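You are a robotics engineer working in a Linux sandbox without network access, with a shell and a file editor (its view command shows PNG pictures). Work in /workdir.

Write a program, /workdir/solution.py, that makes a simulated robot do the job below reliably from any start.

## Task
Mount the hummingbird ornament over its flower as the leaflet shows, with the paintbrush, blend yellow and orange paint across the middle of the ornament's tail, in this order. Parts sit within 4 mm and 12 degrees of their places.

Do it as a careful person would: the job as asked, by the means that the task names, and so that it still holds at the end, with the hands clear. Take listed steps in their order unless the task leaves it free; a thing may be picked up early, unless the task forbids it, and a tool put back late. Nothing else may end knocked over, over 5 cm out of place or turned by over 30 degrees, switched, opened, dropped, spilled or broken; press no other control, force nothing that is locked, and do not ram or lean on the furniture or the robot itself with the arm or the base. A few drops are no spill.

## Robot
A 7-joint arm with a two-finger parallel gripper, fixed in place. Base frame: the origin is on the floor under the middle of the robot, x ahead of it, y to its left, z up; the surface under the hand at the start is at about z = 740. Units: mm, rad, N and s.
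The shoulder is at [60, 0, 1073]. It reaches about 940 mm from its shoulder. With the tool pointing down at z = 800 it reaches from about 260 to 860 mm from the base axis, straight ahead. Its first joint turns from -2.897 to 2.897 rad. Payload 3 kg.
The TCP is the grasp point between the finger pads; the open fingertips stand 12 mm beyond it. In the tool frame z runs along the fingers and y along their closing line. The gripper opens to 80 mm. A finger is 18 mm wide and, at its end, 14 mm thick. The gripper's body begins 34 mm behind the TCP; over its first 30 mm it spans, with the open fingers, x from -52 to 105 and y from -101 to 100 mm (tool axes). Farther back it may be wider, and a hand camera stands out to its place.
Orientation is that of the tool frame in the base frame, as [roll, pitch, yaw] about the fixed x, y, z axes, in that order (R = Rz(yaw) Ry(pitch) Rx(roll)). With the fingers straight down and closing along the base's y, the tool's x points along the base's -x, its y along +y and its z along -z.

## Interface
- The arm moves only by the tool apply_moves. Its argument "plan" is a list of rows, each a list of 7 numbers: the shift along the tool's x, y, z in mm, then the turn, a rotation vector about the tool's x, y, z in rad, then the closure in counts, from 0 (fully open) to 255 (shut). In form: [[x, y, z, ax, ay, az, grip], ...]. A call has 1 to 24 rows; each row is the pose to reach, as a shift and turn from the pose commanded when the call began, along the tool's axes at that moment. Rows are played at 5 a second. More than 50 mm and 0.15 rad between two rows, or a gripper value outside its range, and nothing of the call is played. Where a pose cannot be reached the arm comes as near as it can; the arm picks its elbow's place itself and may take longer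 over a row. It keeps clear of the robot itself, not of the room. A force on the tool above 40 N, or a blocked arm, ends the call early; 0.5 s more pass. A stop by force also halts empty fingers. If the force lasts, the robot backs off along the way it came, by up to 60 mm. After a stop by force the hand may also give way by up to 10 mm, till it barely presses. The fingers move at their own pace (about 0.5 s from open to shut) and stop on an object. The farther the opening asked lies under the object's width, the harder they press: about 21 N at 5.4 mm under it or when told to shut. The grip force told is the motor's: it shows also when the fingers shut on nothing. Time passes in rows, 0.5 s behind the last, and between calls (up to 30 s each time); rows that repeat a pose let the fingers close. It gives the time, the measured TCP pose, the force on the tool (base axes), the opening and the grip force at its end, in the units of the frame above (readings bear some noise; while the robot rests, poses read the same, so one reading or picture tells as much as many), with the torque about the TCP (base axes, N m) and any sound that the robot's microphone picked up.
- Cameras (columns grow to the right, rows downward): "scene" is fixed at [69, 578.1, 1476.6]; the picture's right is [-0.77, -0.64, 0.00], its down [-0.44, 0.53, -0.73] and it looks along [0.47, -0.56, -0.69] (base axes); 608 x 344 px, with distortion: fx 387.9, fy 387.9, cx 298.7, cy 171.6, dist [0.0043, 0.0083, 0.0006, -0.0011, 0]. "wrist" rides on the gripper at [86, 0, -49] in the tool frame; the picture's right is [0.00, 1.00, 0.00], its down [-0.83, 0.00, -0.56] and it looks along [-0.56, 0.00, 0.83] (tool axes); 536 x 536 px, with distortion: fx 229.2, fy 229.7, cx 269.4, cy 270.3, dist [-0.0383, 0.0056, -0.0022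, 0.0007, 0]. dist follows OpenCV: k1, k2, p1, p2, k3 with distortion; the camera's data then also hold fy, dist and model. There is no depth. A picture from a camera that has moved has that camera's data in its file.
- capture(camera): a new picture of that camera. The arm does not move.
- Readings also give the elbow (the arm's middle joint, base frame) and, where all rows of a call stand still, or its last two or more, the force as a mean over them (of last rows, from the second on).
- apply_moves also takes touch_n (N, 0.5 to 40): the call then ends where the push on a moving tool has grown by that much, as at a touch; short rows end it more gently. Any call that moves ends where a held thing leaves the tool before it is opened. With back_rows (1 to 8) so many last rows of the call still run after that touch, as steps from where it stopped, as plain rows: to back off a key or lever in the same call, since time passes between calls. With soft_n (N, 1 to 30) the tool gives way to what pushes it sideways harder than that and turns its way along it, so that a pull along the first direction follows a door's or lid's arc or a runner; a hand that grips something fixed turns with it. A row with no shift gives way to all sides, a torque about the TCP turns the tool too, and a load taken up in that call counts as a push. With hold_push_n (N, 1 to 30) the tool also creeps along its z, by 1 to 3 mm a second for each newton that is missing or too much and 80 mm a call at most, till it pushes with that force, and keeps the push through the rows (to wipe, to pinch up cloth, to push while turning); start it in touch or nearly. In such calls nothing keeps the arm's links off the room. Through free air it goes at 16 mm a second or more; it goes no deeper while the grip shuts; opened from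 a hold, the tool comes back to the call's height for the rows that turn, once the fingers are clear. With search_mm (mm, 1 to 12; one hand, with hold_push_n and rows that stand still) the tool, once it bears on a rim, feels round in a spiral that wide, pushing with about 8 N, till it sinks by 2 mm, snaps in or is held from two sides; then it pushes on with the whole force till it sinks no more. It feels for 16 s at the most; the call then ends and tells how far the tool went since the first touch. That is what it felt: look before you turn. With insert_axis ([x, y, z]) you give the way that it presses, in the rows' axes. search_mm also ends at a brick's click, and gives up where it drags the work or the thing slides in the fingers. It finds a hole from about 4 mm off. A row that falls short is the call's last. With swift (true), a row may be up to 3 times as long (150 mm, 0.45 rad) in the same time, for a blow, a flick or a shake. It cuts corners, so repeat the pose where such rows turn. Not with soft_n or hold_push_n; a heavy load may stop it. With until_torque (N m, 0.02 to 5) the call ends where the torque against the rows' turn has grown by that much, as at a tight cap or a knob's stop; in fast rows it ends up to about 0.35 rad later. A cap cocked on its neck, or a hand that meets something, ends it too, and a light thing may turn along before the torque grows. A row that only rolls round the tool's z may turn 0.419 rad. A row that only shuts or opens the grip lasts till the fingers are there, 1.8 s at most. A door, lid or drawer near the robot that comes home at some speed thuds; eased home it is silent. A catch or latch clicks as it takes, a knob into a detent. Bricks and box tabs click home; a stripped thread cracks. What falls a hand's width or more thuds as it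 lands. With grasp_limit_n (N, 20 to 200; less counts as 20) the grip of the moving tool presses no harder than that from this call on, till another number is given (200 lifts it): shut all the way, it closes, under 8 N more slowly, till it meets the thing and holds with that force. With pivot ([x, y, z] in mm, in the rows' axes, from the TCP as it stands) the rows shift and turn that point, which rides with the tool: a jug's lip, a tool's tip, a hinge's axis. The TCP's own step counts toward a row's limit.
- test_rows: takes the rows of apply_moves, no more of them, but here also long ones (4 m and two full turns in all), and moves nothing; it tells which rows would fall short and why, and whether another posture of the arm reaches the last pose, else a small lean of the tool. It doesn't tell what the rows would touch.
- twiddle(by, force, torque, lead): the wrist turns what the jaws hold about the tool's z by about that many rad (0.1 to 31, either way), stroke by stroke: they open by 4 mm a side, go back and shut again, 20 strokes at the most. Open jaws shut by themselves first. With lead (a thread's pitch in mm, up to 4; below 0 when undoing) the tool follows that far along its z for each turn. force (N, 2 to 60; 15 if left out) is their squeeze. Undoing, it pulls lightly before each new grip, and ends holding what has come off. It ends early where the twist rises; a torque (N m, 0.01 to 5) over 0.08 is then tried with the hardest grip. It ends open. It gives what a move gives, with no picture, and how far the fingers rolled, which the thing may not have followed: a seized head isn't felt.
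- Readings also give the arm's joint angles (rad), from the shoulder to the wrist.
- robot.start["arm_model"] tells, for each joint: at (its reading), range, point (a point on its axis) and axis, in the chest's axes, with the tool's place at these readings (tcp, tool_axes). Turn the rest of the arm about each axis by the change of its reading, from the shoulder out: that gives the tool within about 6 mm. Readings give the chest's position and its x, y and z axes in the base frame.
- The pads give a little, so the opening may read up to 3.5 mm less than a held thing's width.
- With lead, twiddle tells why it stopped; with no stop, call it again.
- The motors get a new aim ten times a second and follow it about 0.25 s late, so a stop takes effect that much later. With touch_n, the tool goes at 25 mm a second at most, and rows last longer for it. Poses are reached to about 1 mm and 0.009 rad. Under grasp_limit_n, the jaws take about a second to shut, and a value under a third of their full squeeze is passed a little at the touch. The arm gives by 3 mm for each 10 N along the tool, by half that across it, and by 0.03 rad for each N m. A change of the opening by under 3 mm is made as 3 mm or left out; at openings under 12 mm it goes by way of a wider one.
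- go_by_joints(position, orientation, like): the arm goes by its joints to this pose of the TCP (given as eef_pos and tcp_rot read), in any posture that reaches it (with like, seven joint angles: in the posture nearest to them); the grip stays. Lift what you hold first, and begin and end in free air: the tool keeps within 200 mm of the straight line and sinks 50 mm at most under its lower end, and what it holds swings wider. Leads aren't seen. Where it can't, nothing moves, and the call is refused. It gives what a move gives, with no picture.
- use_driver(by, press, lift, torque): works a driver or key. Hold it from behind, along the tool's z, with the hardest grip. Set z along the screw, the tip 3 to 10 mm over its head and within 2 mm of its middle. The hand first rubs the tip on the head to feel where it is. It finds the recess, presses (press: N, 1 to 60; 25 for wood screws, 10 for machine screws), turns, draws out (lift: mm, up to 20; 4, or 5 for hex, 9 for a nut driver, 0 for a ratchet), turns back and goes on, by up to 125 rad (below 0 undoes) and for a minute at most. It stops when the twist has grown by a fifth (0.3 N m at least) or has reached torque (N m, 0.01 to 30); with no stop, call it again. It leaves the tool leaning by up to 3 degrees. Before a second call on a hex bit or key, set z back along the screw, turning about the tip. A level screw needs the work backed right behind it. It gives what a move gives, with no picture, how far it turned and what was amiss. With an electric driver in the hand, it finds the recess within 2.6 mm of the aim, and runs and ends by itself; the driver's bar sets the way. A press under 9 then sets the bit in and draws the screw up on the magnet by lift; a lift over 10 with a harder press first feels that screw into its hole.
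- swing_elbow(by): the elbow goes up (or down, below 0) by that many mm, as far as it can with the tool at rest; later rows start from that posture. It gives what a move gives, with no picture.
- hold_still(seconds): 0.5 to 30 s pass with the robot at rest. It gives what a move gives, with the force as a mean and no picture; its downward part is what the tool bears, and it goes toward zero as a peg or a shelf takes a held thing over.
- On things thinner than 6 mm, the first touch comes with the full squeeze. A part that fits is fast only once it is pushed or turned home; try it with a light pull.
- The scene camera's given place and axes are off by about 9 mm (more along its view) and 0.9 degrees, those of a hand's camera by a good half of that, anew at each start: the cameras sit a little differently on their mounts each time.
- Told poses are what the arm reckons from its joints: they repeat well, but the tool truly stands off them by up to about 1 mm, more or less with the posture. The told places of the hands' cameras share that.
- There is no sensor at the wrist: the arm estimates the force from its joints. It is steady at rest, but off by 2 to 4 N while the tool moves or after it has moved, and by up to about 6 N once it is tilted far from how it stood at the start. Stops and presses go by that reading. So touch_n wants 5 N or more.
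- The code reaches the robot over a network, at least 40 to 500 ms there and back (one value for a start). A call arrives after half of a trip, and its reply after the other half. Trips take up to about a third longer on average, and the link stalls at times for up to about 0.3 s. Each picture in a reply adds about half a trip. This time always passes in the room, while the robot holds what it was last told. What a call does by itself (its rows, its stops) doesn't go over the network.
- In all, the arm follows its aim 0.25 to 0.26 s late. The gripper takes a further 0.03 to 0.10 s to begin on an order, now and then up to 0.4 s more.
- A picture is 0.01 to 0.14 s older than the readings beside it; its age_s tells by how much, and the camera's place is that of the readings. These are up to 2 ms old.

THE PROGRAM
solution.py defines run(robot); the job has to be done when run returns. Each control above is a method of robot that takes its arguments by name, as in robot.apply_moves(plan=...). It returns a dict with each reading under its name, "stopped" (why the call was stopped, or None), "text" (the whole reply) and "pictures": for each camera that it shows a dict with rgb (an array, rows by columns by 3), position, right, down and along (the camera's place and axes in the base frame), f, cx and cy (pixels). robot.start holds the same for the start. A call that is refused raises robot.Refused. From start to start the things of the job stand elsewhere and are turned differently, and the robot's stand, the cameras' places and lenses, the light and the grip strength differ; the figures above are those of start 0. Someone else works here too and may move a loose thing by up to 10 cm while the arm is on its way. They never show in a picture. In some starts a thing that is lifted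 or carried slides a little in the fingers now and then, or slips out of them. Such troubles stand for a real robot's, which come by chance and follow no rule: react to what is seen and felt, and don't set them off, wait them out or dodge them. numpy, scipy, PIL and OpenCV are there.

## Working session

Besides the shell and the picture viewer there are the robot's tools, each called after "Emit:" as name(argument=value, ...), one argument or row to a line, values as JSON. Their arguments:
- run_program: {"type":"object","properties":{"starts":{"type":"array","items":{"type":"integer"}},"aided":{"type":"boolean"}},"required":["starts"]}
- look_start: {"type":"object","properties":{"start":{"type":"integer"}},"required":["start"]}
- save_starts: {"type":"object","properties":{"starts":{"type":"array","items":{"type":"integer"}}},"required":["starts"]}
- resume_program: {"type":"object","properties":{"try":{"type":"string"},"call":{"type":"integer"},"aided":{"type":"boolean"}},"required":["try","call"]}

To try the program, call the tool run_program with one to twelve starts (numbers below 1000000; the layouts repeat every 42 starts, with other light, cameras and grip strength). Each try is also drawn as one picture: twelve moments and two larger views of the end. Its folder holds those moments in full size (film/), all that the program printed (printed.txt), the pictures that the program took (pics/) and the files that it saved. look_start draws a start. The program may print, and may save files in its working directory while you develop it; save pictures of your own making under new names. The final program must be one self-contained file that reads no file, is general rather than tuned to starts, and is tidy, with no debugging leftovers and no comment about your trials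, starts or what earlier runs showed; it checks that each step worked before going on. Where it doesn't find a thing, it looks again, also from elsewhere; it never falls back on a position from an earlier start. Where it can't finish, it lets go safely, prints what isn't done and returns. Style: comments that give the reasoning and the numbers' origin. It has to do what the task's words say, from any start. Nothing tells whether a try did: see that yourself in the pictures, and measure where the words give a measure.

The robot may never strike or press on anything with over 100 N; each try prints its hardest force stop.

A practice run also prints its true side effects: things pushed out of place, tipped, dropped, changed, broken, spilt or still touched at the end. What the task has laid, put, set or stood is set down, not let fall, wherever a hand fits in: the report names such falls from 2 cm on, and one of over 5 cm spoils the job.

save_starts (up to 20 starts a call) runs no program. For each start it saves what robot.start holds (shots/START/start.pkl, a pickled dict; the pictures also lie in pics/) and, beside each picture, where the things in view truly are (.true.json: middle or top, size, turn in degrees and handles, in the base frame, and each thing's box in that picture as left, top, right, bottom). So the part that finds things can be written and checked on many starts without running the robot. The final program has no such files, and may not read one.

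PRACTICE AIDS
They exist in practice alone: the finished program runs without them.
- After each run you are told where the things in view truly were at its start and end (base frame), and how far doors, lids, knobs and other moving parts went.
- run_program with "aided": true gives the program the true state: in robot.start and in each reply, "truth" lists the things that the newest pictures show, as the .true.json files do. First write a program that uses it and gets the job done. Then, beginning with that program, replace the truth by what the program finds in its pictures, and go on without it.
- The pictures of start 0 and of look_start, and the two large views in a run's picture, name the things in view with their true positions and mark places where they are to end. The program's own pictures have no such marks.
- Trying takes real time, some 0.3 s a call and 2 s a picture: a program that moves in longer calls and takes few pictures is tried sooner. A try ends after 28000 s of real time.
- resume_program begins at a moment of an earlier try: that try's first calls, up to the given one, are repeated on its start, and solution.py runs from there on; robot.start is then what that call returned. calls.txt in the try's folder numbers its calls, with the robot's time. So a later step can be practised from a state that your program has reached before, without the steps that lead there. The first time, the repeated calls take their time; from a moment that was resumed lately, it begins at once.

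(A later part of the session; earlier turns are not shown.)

View /workdir/dev/a.png

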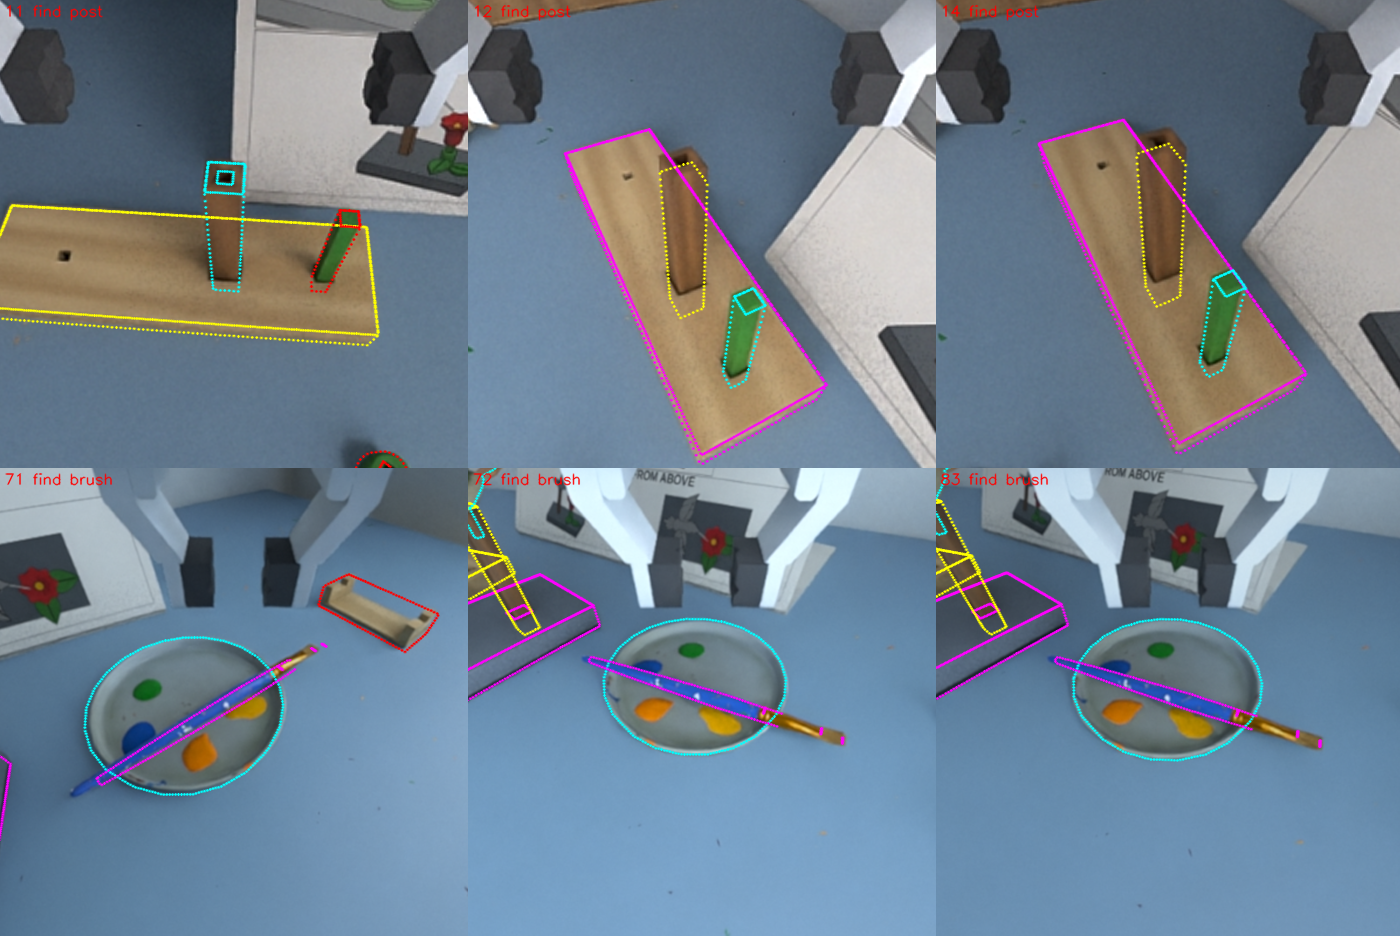

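```bash
cd /workdir && wc -l src/*.py && cat src/10_geom.py src/20_room.py src/30_vision.py
```

```text
   175 src/10_geom.py
   111 src/20_room.py
   253 src/30_vision.py
   188 src/40_shapes.py
    51 src/45_stances.py
   214 src/50_colour.py
   155 src/55_held.py
    85 src/60_arm.py
   135 src/70_scene.py
   146 src/72_grasps.py
   335 src/75_job.py
   253 src/80_mount.py
   218 src/85_paint.py
    76 src/90_run.py
  2395 total
import collections
import functools
import itertools
import math

import cv2
import numpy as np
from scipy.spatial import ConvexHull, KDTree
from scipy.spatial.transform import Rotation

# Lengths are in mm, angles in rad, and a pose is a 4 x 4 matrix in the base frame.
DEG = math.pi / 180
TABLE = 740.0
X, Y, Z = np.eye(3)


class Setback(Exception):
    """A step did not work out; the caller may look again and retry."""


class Regrip(Setback):
    """The held thing has to be put down and taken anew."""


# ---------------------------------------------------------------------------------------------
# Geometry
# ---------------------------------------------------------------------------------------------

def unit(v):
    v = np.asarray(v, float)
    return v / np.maximum(np.linalg.norm(v, axis=-1, keepdims=True), 1e-12)


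def pose(p=(0, 0, 0), rotation=None):
    T = np.eye(4)
    T[:3, 3] = p
    if rotation is not None:
        T[:3, :3] = rotation
    return T


def shift(x=0.0, y=0.0, z=0.0):
    return pose((x, y, z))


def turn(vector):
    return pose(rotation=cv2.Rodrigues(np.asarray(vector, float))[0])


def inverse(T):
    """Not by transposing, with which rounding errors would grow in poses that are often refined."""
    return np.linalg.inv(T)


def apply(T, points):
    return np.asarray(points, float) @ T[:3, :3].T + T[:3, 3]


def rotvec(T):
    return Rotation.from_matrix(T[:3, :3]).as_rotvec()


def difference(A, B):
    """Distance and angle between two poses."""
    return np.linalg.norm(A[:3, 3] - B[:3, 3]), np.linalg.norm(rotvec(inverse(A) @ B))


def between(A, B, share):
    T = A @ turn(share * rotvec(inverse(A) @ B))
    T[:3, 3] = A[:3, 3] + share * (B[:3, 3] - A[:3, 3])
    return T


def line(A, B, step, turn_step=0.1):
    """Poses from A (left out) to B, at most a step apart."""
    distance, angle = difference(A, B)
    n = max(1, math.ceil(distance / step), math.ceil(angle / turn_step))
    return [between(A, B, k / n) for k in range(1, n + 1)]


def heading(v):
    return math.atan2(v[1], v[0])


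def angle_between(a, b):
    return math.atan2(np.linalg.norm(np.cross(a, b)), np.dot(a, b))


def wrap(angle):
    return (angle + math.pi) % (2 * math.pi) - math.pi


def frame(p, z_axis, y_axis):
    """The pose at p with this z axis and a y axis as near as possible to the given one."""
    z = unit(z_axis)
    x = unit(np.cross(y_axis, z))
    return pose(p, np.c_[x, np.cross(z, x), z])


def rolled(T, y_axis):
    """A pose turned about its x, till its y is as near as possible to the given axis."""
    return frame(T[:3, 3], T[:3, 0], y_axis) @ turn(-90 * DEG * Y)


# Fingers straight down, camera on the side of the base's -x.
DOWN = pose(rotation=np.diag([-1.0, 1.0, -1.0]))


# ---------------------------------------------------------------------------------------------
# Kinematics. The link lengths are those of robot.start["arm_model"], turned back to zero
# readings. The third joint is held at zero, which is the elbow-up posture.
# ---------------------------------------------------------------------------------------------

SHOULDER = np.array([60.0, 0.0, 1073.0])
UPPER, FORE, ELBOW_OFFSET, WRIST_OFFSET, WRIST_TO_TCP = 316.0, 384.0, 82.5, 88.0, 207.0
# Inside the joints' ranges, and clear of the stretched elbow (0.467) and straight wrist (0).
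JOINT_LOW = np.array([-2.6, -1.0, -1.0, 0.55, -2.4, 0.22, -3.55])
JOINT_HIGH = np.array([2.6, 1.65, 1.0, 2.92, 2.4, 3.0, 1.98])
# Work is planned within those limits; corrections and routes may pass them by this much.
JOINT_SLACK = np.array([0.1, 0.1, 0.1, 0.05, 0.1, 0.1, 0.08])


def forward(q):
    T = pose(SHOULDER) @ turn(q[0] * Z) @ turn(q[1] * Y) @ turn(q[2] * Z)
    T = T @ shift(ELBOW_OFFSET, 0, UPPER) @ turn(q[3] * Y) @ shift(-ELBOW_OFFSET, 0, FORE)
    T = T @ turn(q[4] * Z) @ turn(q[5] * Y) @ shift(-WRIST_OFFSET, 0, WRIST_TO_TCP)
    return T @ turn(q[6] * Z)


def posture(T):
    """Joint angles, elbow and wrist centre for a tool pose; None if it is out of reach.

    The wrist centre stands off the tool's axis towards the forearm, and the forearm's
    direction follows from the wrist centre, so the two are iterated."""
    upper, fore = math.hypot(UPPER, ELBOW_OFFSET), math.hypot(FORE, ELBOW_OFFSET)
    upper_kink, fore_kink = math.atan2(ELBOW_OFFSET, UPPER), math.atan2(ELBOW_OFFSET, FORE)
    z = T[:3, 2]
    hub = T[:3, 3] - WRIST_TO_TCP * z - SHOULDER
    side = -unit(hub - (hub @ z) * z)
    for _ in range(20):
        wrist = hub + WRIST_OFFSET * side
        reach, q1 = np.linalg.norm(wrist), heading(wrist)
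        cosine = (reach ** 2 - upper ** 2 - fore ** 2) / (2 * upper * fore)
        bend = math.acos(max(-1.0, min(1.0, cosine)))
        lean = (math.acos(wrist[2] / reach)
                - math.atan2(fore * math.sin(bend), upper + fore * math.cos(bend)))
        q2, q4 = lean - upper_kink, bend + upper_kink + fore_kink
        out = np.array([math.cos(q1), math.sin(q1), 0.0])
        forearm = math.sin(q2 + q4) * out + math.cos(q2 + q4) * Z
        change = -unit(forearm - (forearm @ z) * z) - side
        if change @ change < 1e-8:
            break
        side = unit(side + 0.8 * change)
    else:
        return None
    across = np.array([-out[1], out[0], 0.0])
    q5 = math.atan2(z @ across, z @ (math.cos(q2 + q4) * out - math.sin(q2 + q4) * Z))
    q6 = math.acos(max(-1.0, min(1.0, forearm @ z)))
    middle = (JOINT_LOW[6] + JOINT_HIGH[6]) / 2
    q7 = middle + wrap(math.atan2(-side @ T[:3, 1], side @ T[:3, 0]) - middle)
    q = np.array([q1, q2, 0.0, q4, q5, q6, q7])
    if (q < JOINT_LOW - JOINT_SLACK).any() or (q > JOINT_HIGH + JOINT_SLACK).any():
        return None
    return q, SHOULDER + upper * (math.sin(lean) * out + math.cos(lean) * Z), SHOULDER + wrist


def strain(T):
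    """Grows from zero as a pose nears a joint's end, the stretched elbow or a straight wrist."""
    found = posture(T)
    if found is None:
        return math.inf
    q = found[0]
    margin = np.minimum(q - JOINT_LOW, JOINT_HIGH - q)
    return float(np.sum(np.maximum(0, 1 - margin / 0.35) ** 2) + 0.2 * max(0.0, abs(q[4]) - 0.8)
                 + 10 * (margin < 0).any())


# ---------------------------------------------------------------------------------------------
# Keeping clear. Things are clouds of surface points, the hand is a set of boxes in the tool
# frame (low and high corner, from its outline in the scene camera), the arm a few capsules.
# ---------------------------------------------------------------------------------------------

HAND_BOXES = [[(-23, -102, -108), (23, 102, -34)],     # body
              [(-53, -17, -80), (-23, 17, -38)],       # block on its back
              [(23, -8, -95), (72, 8, -62)],           # camera stalk
              [(70, -15, -76), (106, 15, -44)],        # camera
              [(-46, -90, -150), (46, 100, -100)]]     # last link with its lug and cable
CORNER_BITS = np.array([[i, j, k] for i in (0, 1) for j in (0, 1) for k in (0, 1)])


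def finger_boxes(gap):
    boxes = []
    for low, high in [((-9, gap / 2, -8), (9, gap / 2 + 14, 12)),
                      ((-11, gap / 2 + 1, -34), (11, gap / 2 + 25, -8))]:
        boxes += [[low, high], [(low[0], -high[1], low[2]), (high[0], -low[1], high[2])]]
    return boxes


def box_distance(boxes, points):
    """Least distance of the points from the boxes; below zero where one is inside."""
    if not len(points):
        return 100.0
    boxes = np.asarray(boxes, float)
    out = np.maximum(boxes[:, None, 0] - points, points - boxes[:, None, 1])
    return (np.linalg.norm(np.maximum(out, 0), axis=2) + np.minimum(out.max(2), 0)).min()


def height_of(boxes, T):
    """Height of the boxes' lowest corner over the table."""
    boxes = np.asarray(boxes, float)
    corners = boxes[:, :1] + CORNER_BITS * (boxes[:, 1:] - boxes[:, :1])
    return apply(T, corners)[..., 2].min() - TABLE


def capsule_distance(a, b, radius, points):
    distance = min(a[2], b[2]) - TABLE
    if len(points):
        share = np.clip((points - a) @ (b - a) / ((b - a) @ (b - a)), 0, 1)
        distance = min(distance, np.linalg.norm(points - a - share[:, None] * (b - a), axis=1).min())
    return distance - radius


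def clearance(T, gap, points, load=None, table_under_fingers=True):
    """The least room around hand, arm and load; -inf where the pose is out of reach.

    load is the held thing's (shape, pose in the tool frame)."""
    found = posture(T)
    if found is None:
        return -math.inf
    _, elbow, wrist = found
    local = apply(inverse(T), points)
    local = local[(np.abs(local - (25, 0, -30)) < (140, 150, 170)).all(1)]
    fingers = finger_boxes(gap)
    room = [box_distance(HAND_BOXES + fingers, local),
            height_of(HAND_BOXES + (fingers if table_under_fingers else []), T)]
    if load is not None:
        shape, grip = load
        room += [box_distance(shape.boxes, apply(inverse(grip), local)),
                 apply(T @ grip, shape.corners)[:, 2].min() - TABLE]
    hub = T[:3, 3] - WRIST_TO_TCP * T[:3, 2]
    # The forearm's shell passes the wrist on one side, up to 130 mm from its centre.
    aside = 72 * unit(np.cross(T[:3, 2], wrist - hub))
    high = points[points[:, 2] > min(hub[2], wrist[2]) - 170]
    for a, b, radius in [(hub + 60 * T[:3, 2], hub - 45 * T[:3, 2], 50),
                         (wrist - aside, wrist + aside, 58), (wrist, elbow, 70),
                         (wrist - aside, elbow, 55), (wrist + aside, elbow, 55)]:
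        room.append(capsule_distance(a, b, radius, high))
    return min(room)


def joint_path(start, goal):
    """Tool poses along the straight way between two postures, a row's length apart."""
    poses, last = [], forward(start)
    for share in np.linspace(0, 1, 2 + int(40 * np.abs(goal - start).max())):
        T = forward(start + share * (goal - start))
        distance, angle = difference(last, T)
        if distance > 24 or angle > 0.09:
            poses.append(T)
            last = T
    return poses + [forward(goal)]


def find_route(start, goal, room):
    """Poses that lead from start to goal with room(pose) to spare all the way; None if none do.

    The way is up, across and down, as low as it may be. Where that is blocked, as by the
    leaflet, it goes by a pose drawn in towards the robot. The way up or down may be tight,
    if it has to be, and is then slower."""
    def ramp(T, height, wanted):
        top = shift(z=max(0.0, height - T[2, 3])) @ T
        poses = line(T, top, 2 * wanted) if top[2, 3] > T[2, 3] else []
        least = min(room(T) - 2.5, wanted)
        return (top, poses) if room(top) >= 18 and all(room(P) >= least for P in poses) else (None, [])

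    for wanted, drawn_in in itertools.product((9.5, 3.5), (False, True)):
        for height in (0, 830, 870, 910, 950, 1000, 1060):
            (a, up), (b, down) = ramp(start, height, wanted), ramp(goal, height, wanted)
            if a is None or b is None:
                continue
            stops = [posture(a)[0], posture(b)[0]]
            if drawn_in:
                stops[1:1] = [np.array([q[0], 0, 0, 2.0, 0, 1.14, q[6]]) for q in stops]
            across = [T for p, q in zip(stops, stops[1:]) for T in joint_path(p, q)]
            if all(room(T) >= 18 for T in across):
                return up + across + down[-2::-1] + ([goal] if down else [])
    return None


# ---------------------------------------------------------------------------------------------
# Pictures
# ---------------------------------------------------------------------------------------------

class Mount:
    """Where a camera is said to sit on the hand, and how it truly stands off that place."""

    def __init__(self, told):
        self.told = told
        self.error = np.eye(4)
        self.calibrated = False
        self.table_colour = None


def told_camera(picture):
    axes = np.c_[picture["right"], picture["down"], picture["along"]]
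    return pose(picture["position"], Rotation.from_matrix(axes).as_matrix())


class View:
    """One picture with its camera. gap is the fingers' opening; None for the fixed camera."""

    def __init__(self, picture, mount, gap=None):
        self.rgb = np.asarray(picture["rgb"])
        self.image = cv2.GaussianBlur(self.rgb.astype(np.float32), (0, 0), 0.6)
        self.told, self.mount, self.gap = told_camera(picture), mount, gap
        self.focal = np.array([picture["f"], picture.get("fy", picture["f"])])
        self.centre = np.array([picture["cx"], picture["cy"]])
        self.dist = np.array(picture.get("dist", np.zeros(5)), float)
        self.maps = {}

    @property
    def camera(self):
        return self.told @ self.mount.error

    @property
    def tool(self):
        """The tool's pose; the camera's told place is steadier than the eef_pos reading."""
        return self.told @ inverse(self.mount.told)

    def project(self, points, camera=None):
        local = apply(inverse(self.camera if camera is None else camera), points)
        flat = np.clip(local[..., :2] / np.maximum(local[..., 2:], 1.0), -1.9, 1.9)
        x, y = flat[..., 0], flat[..., 1]
        k1, k2, p1, p2, k3 = self.dist
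        r = x * x + y * y
        radial = 1 + r * (k1 + r * (k2 + r * k3))
        return np.stack([x * radial + 2 * p1 * x * y + p2 * (r + 2 * x * x),
                         y * radial + p1 * (r + 2 * y * y) + 2 * p2 * x * y],
                        -1) * self.focal + self.centre

    def rays(self, pixels):
        K = np.array([[self.focal[0], 0, self.centre[0]], [0, self.focal[1], self.centre[1]], Z])
        flat = cv2.undistortPoints(np.asarray(pixels, float).reshape(-1, 1, 2), K, self.dist)[:, 0]
        return unit(np.c_[flat, np.ones(len(flat))] @ self.camera[:3, :3].T)

    def on_plane(self, pixels, z):
        rays, origin = self.rays(pixels), self.camera[:3, 3]
        return origin + rays * ((z - origin[2]) / np.minimum(rays[:, 2], -1e-3))[:, None]

    def silhouette(self, pieces, T):
        mask = np.zeros(self.rgb.shape[:2], np.uint8)
        for piece in pieces:
            hull = cv2.convexHull(np.round(16 * self.project(apply(T, piece))).astype(np.int32))
            cv2.fillConvexPoly(mask, hull, 1, shift=4)
        return mask

    def unhidden(self):
        """1 where the picture shows the room rather than the hand."""
        key = ("unhidden", self.mount.calibrated)
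        if key not in self.maps:
            hidden = np.zeros(self.rgb.shape[:2], np.uint8)
            if self.gap is not None:
                boxes = np.array(finger_boxes(self.gap), float)
                corners = boxes[:, :1] + CORNER_BITS * (boxes[:, 1:] - boxes[:, :1])
                hidden = self.silhouette(corners, self.tool)
                # The edge of the gripper's body runs across the foot of the picture.
                edge = self.project(apply(self.tool, [(17, y, -34.5) for y in range(-60, 61, 20)]))
                rows, columns = np.ogrid[:len(hidden), :len(hidden[0])]
                hidden[rows > np.interp(columns, *edge.T)] = 1
                # An uncalibrated camera may be 10 mm off, 25 px at the fingers' distance.
                width = 5 if self.mount.calibrated else 51
                hidden = cv2.dilate(hidden, np.ones((width, width), np.uint8))
            hidden[:3] = hidden[-3:] = hidden[:, :3] = hidden[:, -3:] = 1
            self.maps[key] = 1.0 - hidden.astype(np.float32)
        return self.maps[key]


def sample(image, pixels, method=cv2.INTER_LINEAR):
    """The image's values at pixels of any shape (..., 2); zero outside."""
    flat = np.asarray(pixels, np.float32).reshape(-1, 2)
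    padded = np.resize(flat, (len(flat) // 1024 + 1, 1024, 2))      # remap wants a 2-D grid
    values = cv2.remap(image, padded, None, method).reshape((-1,) + image.shape[2:])
    return values[:len(flat)].reshape(np.shape(pixels)[:-1] + image.shape[2:])


# ---------------------------------------------------------------------------------------------
# Fitting shapes to pictures. A shape is a union of convex pieces, so its outline in a picture
# is made of the pieces' convex hulls; marks are flat openings in its top faces.
# ---------------------------------------------------------------------------------------------

def rim(pixels, points, spacing):
    """Points along the convex hull of a projected piece, with the outward normals there."""
    order = cv2.convexHull(pixels.astype(np.float32), returnPoints=False)[:, 0]
    after = np.roll(order, -1)
    edges = pixels[after] - pixels[order]
    lengths = np.linalg.norm(edges, axis=1) + 1e-9
    ends = np.cumsum(lengths)
    along = np.arange(spacing / 2, ends[-1], spacing)
    k = np.searchsorted(ends, along)
    share = (1 - (ends[k] - along) / lengths[k])[:, None]
    normals = unit(np.c_[edges[:, 1], -edges[:, 0]])
    return (points[order[k]] * (1 - share) + points[after[k]] * share, normals[k],
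            (normals, (normals * pixels[order]).sum(1)))


def contour(view, pieces, T, spacing=2.0):
    """Points of the pieces' joint silhouette (in their frame), its normals in the picture, and
    the number of each point's piece."""
    rims = [rim(view.project(apply(T, piece)), piece, spacing) for piece in pieces]
    owner = np.concatenate([np.full(len(r[0]), k) for k, r in enumerate(rims)])
    points, normals = np.vstack([r[0] for r in rims]), np.vstack([r[1] for r in rims])
    outside = view.project(apply(T, points)) + 1.5 * normals
    keep = np.ones(len(points), bool)
    for k, (_, _, (sides, offsets)) in enumerate(rims):
        keep &= (owner == k) | ((outside @ sides.T - offsets).max(1) > 0)
    return points[keep], normals[keep], owner[keep]


def in_sight(view, points, hidden_by=()):
    """Which points neither the hand nor one of the things (shape, pose) in hidden_by covers."""
    seen = sample(view.unhidden(), view.project(points)) > 0.99
    for shape, T in hidden_by:
        seen &= ~shape.hides(T, view.camera[:3, 3], points)
    return seen


def marks_in_view(view, shape, T, spacing=2.0):
    """Points on the marks that face the camera, and their normals in the picture."""
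    eye = apply(inverse(T), view.camera[:3, 3])
    rims = [rim(view.project(apply(T, mark)), mark, spacing)
            for mark in shape.marks if unit(eye - mark.mean(0))[2] > 0.15]
    return np.vstack([np.empty((0, 3))] + [r[0] for r in rims]), np.vstack([np.empty((0, 2))] + [r[1] for r in rims])


def outline(view, shape, T, hidden_by=(), spacing=2.0):
    """The points of silhouette and marks that are in sight, and their normals in the picture."""
    points, normals, owner = contour(view, shape.pieces, T, spacing)
    marks, mark_normals = marks_in_view(view, shape, T, spacing / 2)
    points = np.vstack([points[owner < shape.outlined], marks])
    normals = np.vstack([normals[owner < shape.outlined], mark_normals])
    seen = in_sight(view, apply(T, points), hidden_by)
    return points[seen], normals[seen]


def find_edges(view, pixels, normals, reach):
    """How far along each normal the strongest nearby colour step lies, and whether there is one."""
    steps = np.arange(-reach - 1, reach + 1.01, 0.25)
    lines = pixels[:, None] + steps[:, None] * normals[:, None]
    across = (normals[:, ::-1] * (1, -1))[:, None]
    profile = sum(sample(view.image, lines + k * across, cv2.INTER_CUBIC) for k in (-0.8, 0, 0.8)) / 3
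    slope = np.linalg.norm(profile[:, 4:] - profile[:, :-4], axis=2)
    steps = steps[2:-2]
    peaks = (slope[:, 2:-2] >= slope[:, 1:-3]) & (slope[:, 2:-2] > slope[:, 3:-1])
    nearness = np.exp(-0.5 * (steps[2:-2] / (0.8 * reach)) ** 2)
    best = 2 + np.argmax(np.sqrt(slope[:, 2:-2]) * peaks * nearness, axis=1)
    rows = np.arange(len(pixels))
    left, top, right = (slope[rows, best + k] for k in (-2, 0, 2))
    vertex = np.clip(0.5 * (left - right) / np.minimum(left - 2 * top + right, -1e-6), -1, 1)
    # Grain alone gives slopes of up to about 3 grey levels a pixel.
    return steps[best] + 0.5 * vertex, peaks[rows, best - 2] & (top > 4)


def twist(x):
    return shift(*x[:3]) @ turn(x[3:6])


def adjust(sightings, place, spread, reaches, x=None, also=lambda x: ()):
    """Gauss-Newton fit of parameters to the edges seen, held to zero by their spread.

    sightings lists (view, shape, hidden_by); place(x) gives each one's shape and camera pose.
    also(x) gives further misfits, scaled like pixels.
    Returns the parameters and the share of the outline that has an edge within a pixel."""
    spread = np.asarray(spread, float)
    free = np.flatnonzero(spread)
    x = np.zeros(len(spread)) if x is None else np.array(x, float)
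    support = 0.0
    for reach in reaches:
        marks, count = [], 0
        for (view, shape, hidden_by), (T, camera) in zip(sightings, place(x)):
            points, normals = outline(view, shape, T, hidden_by)
            pixels = view.project(apply(T, points), camera)
            offsets, found = find_edges(view, pixels, normals, reach)
            marks.append((view, points[found], normals[found], ((pixels * normals).sum(1) + offsets)[found]))
            count += len(points)
        edges = sum(len(m[1]) for m in marks)
        if edges < 12:
            return x, 0.0

        def misfit(x):
            return np.concatenate([(view.project(apply(T, points), camera) * normals).sum(1) - seen
                                   for (view, points, normals, seen), (T, camera) in zip(marks, place(x))]
                                  + [also(x)])

        residual = misfit(x)
        jacobian = np.stack([(misfit(x + 1e-4 * np.eye(len(x))[k]) - residual) / 1e-4 for k in free], 1)
        step = np.zeros(len(free))
        for _ in range(6):
            # Cauchy weights. Neighbouring points share their errors, so each counts as 1.5 px.
            weight = 1 / (1 + ((residual + jacobian @ step) / (0.25 * reach)) ** 2) / 1.5 ** 2
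            weight[edges:] = 1 / 1.5 ** 2
            step = -np.linalg.solve((jacobian.T * weight) @ jacobian + np.diag(spread[free] ** -2),
                                    (jacobian.T * weight) @ residual + x[free] / spread[free] ** 2)
        x[free] += step
        support = np.sum(np.abs(residual + jacobian @ step)[:edges] < 1.0) / count
    return x, support


def fit(views, shape, T, spread, about=None, hidden_by=(), reaches=(5, 4, 3, 2, 2), start=None, height=None):
    """Refines a pose. spread: how far it may shift along and turn about the axes of `about`
    (by default the base's axes at the shape's origin); zero holds that freedom fixed.
    start is a first guess of that change, and height one that a touch has told for the origin."""
    about = pose(T[:3, 3]) if about is None else about
    local = inverse(about) @ T

    def place(x):
        return [(about @ twist(x) @ local, view.camera) for view in views]

    def touch(x):
        return [] if height is None else [((about @ twist(x) @ local)[2, 3] - height) / 0.3]

    x, support = adjust([(view, shape, hidden_by) for view in views], place, spread, reaches, start, touch)
    return about @ twist(x) @ local, support


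def calibrate(views, shape, T):
    """Fits the hand camera's true place, together with a known shape standing on the table.

    Each view also gets a small freedom of its own, for the arm's posture-dependent error."""
    mount = views[0].mount
    spread = [6, 6, 10, DEG, DEG, DEG] + [20, 20, 0.4, 0, 0, 0.2]
    spread += [0.3, 0.3, 0.3, 0.08 * DEG, 0.08 * DEG, 0.08 * DEG] * len(views)
    before = mount.error

    def place(x):
        return [(T @ twist(x[6:12]), view.told @ before @ twist(x) @ twist(x[12 + 6 * k:]))
                for k, view in enumerate(views)]

    x, support = adjust([(view, shape, ()) for view in views], place, spread, (12, 9, 6, 4, 3, 2, 2))
    mount.error = before @ twist(x)
    return T @ twist(x[6:12]), support
```

```bash
cd /workdir && cat src/40_shapes.py src/45_stances.py
```

```text
# ---------------------------------------------------------------------------------------------
# The things' shapes, measured from close pictures of the hand camera. Each has its origin in
# the middle of its foot, but for the brush, whose origin is its middle.
# ---------------------------------------------------------------------------------------------

def square(x, y, half_x, half_y, z):
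    return np.array([(x + i * half_x, y + j * half_y, z)
                     for i, j in [(1, 1), (-1, 1), (-1, -1), (1, -1)]], float)


def box(half_x, half_y, low, high):
    return np.vstack([square(0, 0, half_x, half_y, low), square(0, 0, half_x, half_y, high)])


def grid(xs, ys, zs):
    return np.stack(np.meshgrid(xs, ys, zs, indexing="ij"), -1).reshape(-1, 3).astype(float)


def border(half_x, half_y, z):
    return np.vstack([grid(np.linspace(-half_x, half_x, 9), [-half_y, half_y], z),
                      grid([-half_x, half_x], np.linspace(-half_y, half_y, 8)[1:-1], z)])


def rings(*sections, sides=24):
    """A solid of revolution about z from (height, radius) pairs."""
    angles = np.arange(sides) * 2 * math.pi / sides
    return np.vstack([np.c_[r * np.cos(angles), r * np.sin(angles), np.full(sides, z)]
                      for z, r in sections])


def balls(*spheres):
    """Points on spheres (x, y, z, radius), whose convex hull is a rounded solid."""
    k = np.arange(60) + 0.5
    z = 1 - 2 * k / len(k)
    ball = np.c_[np.sqrt(1 - z * z) * np.cos(2.39996 * k), np.sqrt(1 - z * z) * np.sin(2.39996 * k), z]
    return np.vstack([np.add(s[:3], s[3] * ball) for s in spheres])


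def end_over_end(length):
    return shift(z=length) @ turn(math.pi * X)


def thinned(points, spacing):
    return points[np.unique(np.round(points / spacing), axis=0, return_index=True)[1]]


class Shape:
    """Convex pieces, marks (outlines on faces that look along +z) and colour patches.

    A patch is (colour class, points, weight); one of negative weight lies just outside the
    thing, where its colour has to end. The first patch has the thing's main colour. outlined
    limits the fitted outline to so many of the pieces. solids are the pieces as they are felt,
    where that differs from their looks."""

    def __init__(self, pieces, marks=(), patches=(), spacing=5.0, outlined=None, solids=None):
        self.pieces = [piece[ConvexHull(piece).vertices] for piece in pieces]
        self.solids = solids or self.pieces
        self.marks, self.patches, self.outlined = marks, patches, outlined or len(pieces)
        self.colour = patches[0][0] if patches else None
        self.corners = np.vstack(self.pieces)
        self.boxes = np.array([(piece.min(0), piece.max(0)) for piece in self.pieces])
        self.middle = (self.corners.min(0) + self.corners.max(0)) / 2
        self.radius = np.linalg.norm(self.corners - self.middle, axis=1).max()
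        self.planes, cloud = [], [self.corners]
        for piece in self.pieces:
            hull = ConvexHull(piece)
            self.planes.append(hull.equations)
            for triangle in piece[hull.simplices]:
                longest = np.linalg.norm(triangle - np.roll(triangle, 1, 0), axis=1).max()
                n = math.ceil(1.5 * longest / spacing)
                i, j = np.triu_indices(n + 1)
                cloud.append(np.c_[i, j - i, n - j] @ triangle / n)
        self.cloud = thinned(np.vstack(cloud), spacing)

    def hides(self, T, eye, points):
        """Which lines of sight from the eye to the points pass through the shape, or graze it."""
        eye, sight = apply(inverse(T), eye), (points - eye) @ T[:3, :3]
        length = np.linalg.norm(sight, axis=1)
        hidden = np.zeros(len(points), bool)
        if (np.linalg.norm(np.cross(sight, self.middle - eye), axis=1) > (self.radius + 2) * length).all():
            return hidden
        for planes in self.planes:
            rate = sight @ planes[:, :3].T + 1e-9
            crossing = (1.0 - planes[:, :3] @ eye - planes[:, 3]) / rate
            entry = np.where(rate < 0, crossing, 0).max(1)
            # The last 3 mm do not count, so that a thing is not hidden by what it stands on.
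            hidden |= entry < np.minimum(np.where(rate > 0, crossing, 1).min(1), 1 - 3 / length)
        return hidden


PLINTH_TOP, POST_LENGTH, STEM_LENGTH, LEAF_HEIGHT = 20.0, 90.0, 68.0, 13.0
POST_HOLE, STEM_HOLE = (-35.0, 5.0), (31.0, -8.0)
PLINTH = Shape(
    [box(79.7, 44.7, 0, PLINTH_TOP)],
    [square(*POST_HOLE, 7.45, 7.45, PLINTH_TOP), square(*STEM_HOLE, 4.4, 4.4, PLINTH_TOP),
     square(0, 0, 79.7, 44.7, PLINTH_TOP)],
    [("slate", np.vstack([border(76, 41, PLINTH_TOP), border(55, 25, PLINTH_TOP)]), 1.0),
     ("slate", border(88, 53, PLINTH_TOP / 2), -0.6),
     ("black", np.vstack([square(*POST_HOLE, 4.5, 4.5, PLINTH_TOP), (*STEM_HOLE, PLINTH_TOP)]), 0.2)],
    spacing=8)

# The drying block holds post and stem upright at the start, in holes 14 mm deep.
BLOCK_TOP, POST_IN_BLOCK, STEM_IN_BLOCK = 18.0, shift(25, 0, 4), shift(75, 0, 4)
BLOCK = Shape(
    [box(100, 30, 0, BLOCK_TOP)], [square(0, 0, 100, 30, BLOCK_TOP)],
    [("pine", np.vstack([border(96, 26, BLOCK_TOP), border(60, 14, BLOCK_TOP)]), 1.0),
     ("pine", border(108, 38, 9), -0.6)], spacing=8)
POST = Shape(
    [box(6.85, 6.85, 0, POST_LENGTH)],
    [square(0, 0, 2.8, 2.8, POST_LENGTH), square(0, 0, 6.75, 6.75, POST_LENGTH)],
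    [("oak", grid([-5, 5], [-5, 5], np.linspace(3, 88, 10)), 1.0),
     ("warm", grid([-5, 5], [-5, 5], [30, 60, POST_LENGTH]), 0.3)], spacing=4)
STEM = Shape(
    [box(3.85, 3.85, 0, STEM_LENGTH)], [square(0, 0, 3.8, 3.8, STEM_LENGTH)],
    [("green", grid([-2.5, 2.5], [-2.5, 2.5], np.linspace(2, 66, 10)), 1.0)], spacing=4)

BLADE = np.array([(x, side * y, z) for side in (1, -1) for z in (0, 3.3) for x, y in [
    (8, 3.9), (11, 8.7), (15, 11.9), (20, 13.8), (25, 14.3), (31, 12.8), (37, 9.9), (50, 0.2)]])
LEAF = Shape(
    [rings((0, 10), (11.6, 10), (LEAF_HEIGHT, 8.5)), BLADE], [square(0, 0, 4.4, 4.4, LEAF_HEIGHT)],
    [("green", np.vstack([rings((2, 8.5), (11, 8), sides=8), 0.85 * BLADE[8:24] + (4, 0, 0)]), 1.0)],
    spacing=4, solids=[box(8, 8, 0, LEAF_HEIGHT), BLADE])

PETAL = np.array([(23.3, 0, 30.8), (0, 0, 15), (0, 0, 18), (10, 0, 15)] + [
    (x, side * y, z) for side in (1, -1) for x, y, z in [(22.1, 2.7, 30.8), (17.5, 7.2, 30.8), (9.2, 3.8, 15)]])
FLOWER = Shape(
    [rings((0, 10.9), (15, 10.9))] + [apply(turn(k * 45 * DEG * Z), PETAL) for k in range(8)],
    [balls((0, 0, 23.7, 4.9))],
    [("red", rings((2, 9), (12, 9), (24, 14), (30, 18), (30, 21.5), sides=8), 1.0),
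     ("yellow", square(0, 0, 2, 2, 24), 0.1)], spacing=4)

# The bird flies along +x; its origin is the lower end of its peg.
RIGHT_WING = [(9.1, -6.7, 33.5, 1.2), (14.0, -14.6, 41.6, 1.3), (15.7, -19.5, 45.4, 1.3),
              (20.1, -43.9, 66.1, 0.6), (3.3, -37.4, 61.3, 1.0), (-3.6, -31.8, 56.1, 1.2),
              (-8.7, -15.7, 41.7, 1.0), (-5.0, -5.7, 33.2, 1.0)]
LEFT_WING = [(8.5, 8.2, 33.3, 1.8), (14.5, 17.1, 41.2, 1.2), (16.4, 22.1, 44.1, 1.0),
             (18.3, 47.1, 59.3, 1.0), (2.8, 41.8, 56.7, 0.6), (-4.1, 35.1, 52.2, 1.1),
             (-9.3, 17.4, 39.9, 0.8), (-6.3, 7.2, 33.8, 0.8)]
TAIL = [(-16.7, 6.5, 32.0, 1.5), (-13.3, -6.6, 31.8, 0.8), (-23.3, 10.0, 34.2, 1.2),
        (-25.7, -10.2, 35.5, 0.6), (-34.9, 2.4, 38.9, 0.8), (-31.0, -5.0, 36.8, 0.8)]
WING_POINTS = np.vstack([0.8 * np.array(wing)[:, :3] + 0.2 * np.mean(wing, 0)[:3]
                         for wing in (RIGHT_WING, LEFT_WING)])
BIRD = Shape(
    [balls((1.1, 0.1, 26.9, 11.9), (14.7, -0.1, 29.6, 9.4), (-11.5, 0.8, 30.5, 6.7)),
     balls((19.8, 0.2, 31.3, 9.4), (12.3, -0.2, 28.8, 9.4), (36.5, -3.5, 30.0, 0.9)),
     balls((33.2, -0.7, 29.2, 0.9), (56.6, -13.0, 27.6, 0.7)),
     balls(*RIGHT_WING), balls(*LEFT_WING), balls(*TAIL),
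     balls((-31.8, 1.8, 37.2, 2.5), (-37.5, 2.4, 39.2, 1.3)), box(2.4, 2.4, 0, 18)], [],
    [("thing", np.vstack([WING_POINTS, np.array(TAIL)[:, :3] * (1, 0.7, 1), grid(0, 0, [3, 7, 11, 19]),
                          grid([-8, 4, 14], [-5, 5], [25, 33]), [(17, -41, 63.5), (16, 44, 57.5)]]), 1.0),
     ("dark", np.array([(22, 0, 33), (26, 0, 31), (31, -1, 30), (6, -34, 58), (0, -28, 53), (12, -38, 61),
                        (5, 37, 53), (-1, 30, 48), (11, 41, 56)], float), 0.4),
     ("warm", np.array([(-22, -4, 34), (-22, 5, 34), (-28, 0, 36), (-33, 2, 38), (0, 0, 4), (0, 0, 9)], float), 0.3)],
    spacing=4)

PAINTS = {"yellow": (-36, -17), "orange": (-30, 27), "blue": (7, 39), "green": (30, 7)}
DISH = Shape(
    [rings((0, 60.5), (9, 62.5))], [],
    [("dish", rings((3, 10), (7, 57), sides=16), 1.0), ("dish", rings((5, 70)), -0.6)]
    + [(name, square(*place, 3, 3, 3), 0.15) for name, place in PAINTS.items()], spacing=8)
# The fingers may reach into it: a rim, and a floor with paint on it.
DISH.cloud = np.vstack([rings((0, 60.5), (5, 58), (9, 60), (9, 62.5), sides=90),
                        rings(*[(4, r) for r in range(6, 58, 7)], sides=48)])
REST = Shape(
    [box(45, 20, 0, 20)], [],
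    [("pine", np.vstack([border(40, 16, 6), grid([-41, 41], [-15, 15], 18)]), 1.0),
     ("pine", border(55, 30, 6), -0.6)], spacing=8)

# The brush lies along x with its bristles at +x. These are flat, so that their width in a
# picture depends on the brush's roll and is no guide to their distance.
BRUSH_TIP = np.array([89.5, 0.0, 0.0])
BRUSH = Shape(
    [rings((-89.2, 2.2), (-60, 3.4), (-30, 4.2), (10, 5.0), (40, 4.5), (52, 4.2), sides=16)[:, [2, 0, 1]],
     rings((52, 4.2), (BRUSH_TIP[0], 4.2), sides=8)[:, [2, 0, 1]]],
    [grid(x, np.linspace(-2.5, 2.5, 5), z) for x, z in [(40.2, 4.2), (75.9, 2.5), (BRUSH_TIP[0], 0)]],     # ferrule and tip
    [("blue", grid(np.linspace(-86, 39, 20), [-1.5, 1.5], 0), 1.0),
     ("warm", grid(np.linspace(46, 87, 8), [-1.5, 1.5], 0), 0.4)], spacing=4, outlined=1)

# The leaflet is a card that leans back on a folded leg; its face looks along -y.
LEAFLET_FACE = grid([-203, -190, -170, -140, -50, 50, 140, 170, 190, 203], 0, [8, 30, 70, 130])
LEAFLET = Shape(
    [np.vstack([grid([-210, 210], [-96, -92], 0), grid([-210, 210], [42, 46], 265)]),
     np.vstack([grid([-210, 210], [-60, 97], 0), grid([-210, 210], 10, 170)])], [],
    [("paper", LEAFLET_FACE @ [X, Y, (0, 0.52, 1)] - 95 * Y, 1.0),
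     ("table", grid(np.linspace(-210, 210, 9), [-103, -115], 0), 0.6),
     ("table", grid([-270, -245, -228, -217, 217, 228, 245, 270], [-95, -85], 0), 0.6)], spacing=14)


# ---------------------------------------------------------------------------------------------
# How a part comes to rest when it is let go on the table. A direction is the one of its own
# that points down; it rolls to whichever neighbouring direction has its centre of mass lower.
# ---------------------------------------------------------------------------------------------

ALL_TURNS = np.array([pose(rotation=R) for R in Rotation.random(3000, random_state=0).as_matrix()])
Stance = collections.namedtuple("Stance", "pose fall rest")     # rest: the pose that it rolls to


def standing_on(shape, down):
    """The pose over the table's origin with this direction down and the lowest point on the top."""
    T = inverse(frame((0, 0, 0), -np.asarray(down), Y if abs(down[1]) < 0.9 else X))
    T[:3, 3] = -T[:3, :3] @ shape.middle * (1, 1, 0) + (TABLE + (np.vstack(shape.solids) @ down).max()) * Z
    return T


@functools.cache
def stances_of(shape):
    """Ways to put a thing down from which its centre of mass sinks by less than 15 mm. A leaf on
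    its back only comes right by tipping over its point, which takes 35 mm."""
    if shape is BRUSH:
        return [Stance(shift(z=TABLE + 5 + fall) @ turn(roll * DEG * X), fall, shift(z=TABLE + 5))
                for fall in (0, 3, 7, 12) for roll in (0, -12, 12)]
    corners, volumes = np.vstack(shape.solids), [ConvexHull(piece).volume for piece in shape.solids]
    centre = np.average([piece.mean(0) for piece in shape.solids], 0, volumes)
    coarse = thinned(ALL_TURNS[:, 2, :3], 0.25)
    downs = np.vstack([coarse, ALL_TURNS[:, 2, :3], ConvexHull(corners).equations[:, :3]])
    heights = ((corners - centre) @ downs.T).max(0)
    # Steps of 25 degrees also roll it out of stances that a nudge would upset.
    lower = np.where(downs @ downs.T > math.cos(25 * DEG), heights, math.inf).argmin(1)
    rests = lower
    for _ in range(12):
        rests = lower[rests]
    falls = heights - heights[rests]
    stances = [Stance(standing_on(shape, downs[k]), falls[k], standing_on(shape, downs[rests[k]]))
               for k in np.union1d(rests, range(len(coarse))) if falls[k] < (35 if shape is LEAF else 15)]
    if shape in (POST, STEM):       # on end they might topple, which is weighed like a fall
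        stances += [Stance(standing_on(shape, down), 12.0, standing_on(shape, down)) for down in (-Z, Z)]
    return stances


@functools.cache
def rests_of(shape):
    """The poses that a thing may lie in, less those that its symmetry makes look alike."""
    rests = {}
    for stance in stances_of(shape):
        up = np.round(4 * stance.rest[2, :3])
        rests.setdefault(tuple(up) if shape is LEAF else up[2], stance.rest)
    return list(rests.values())
```

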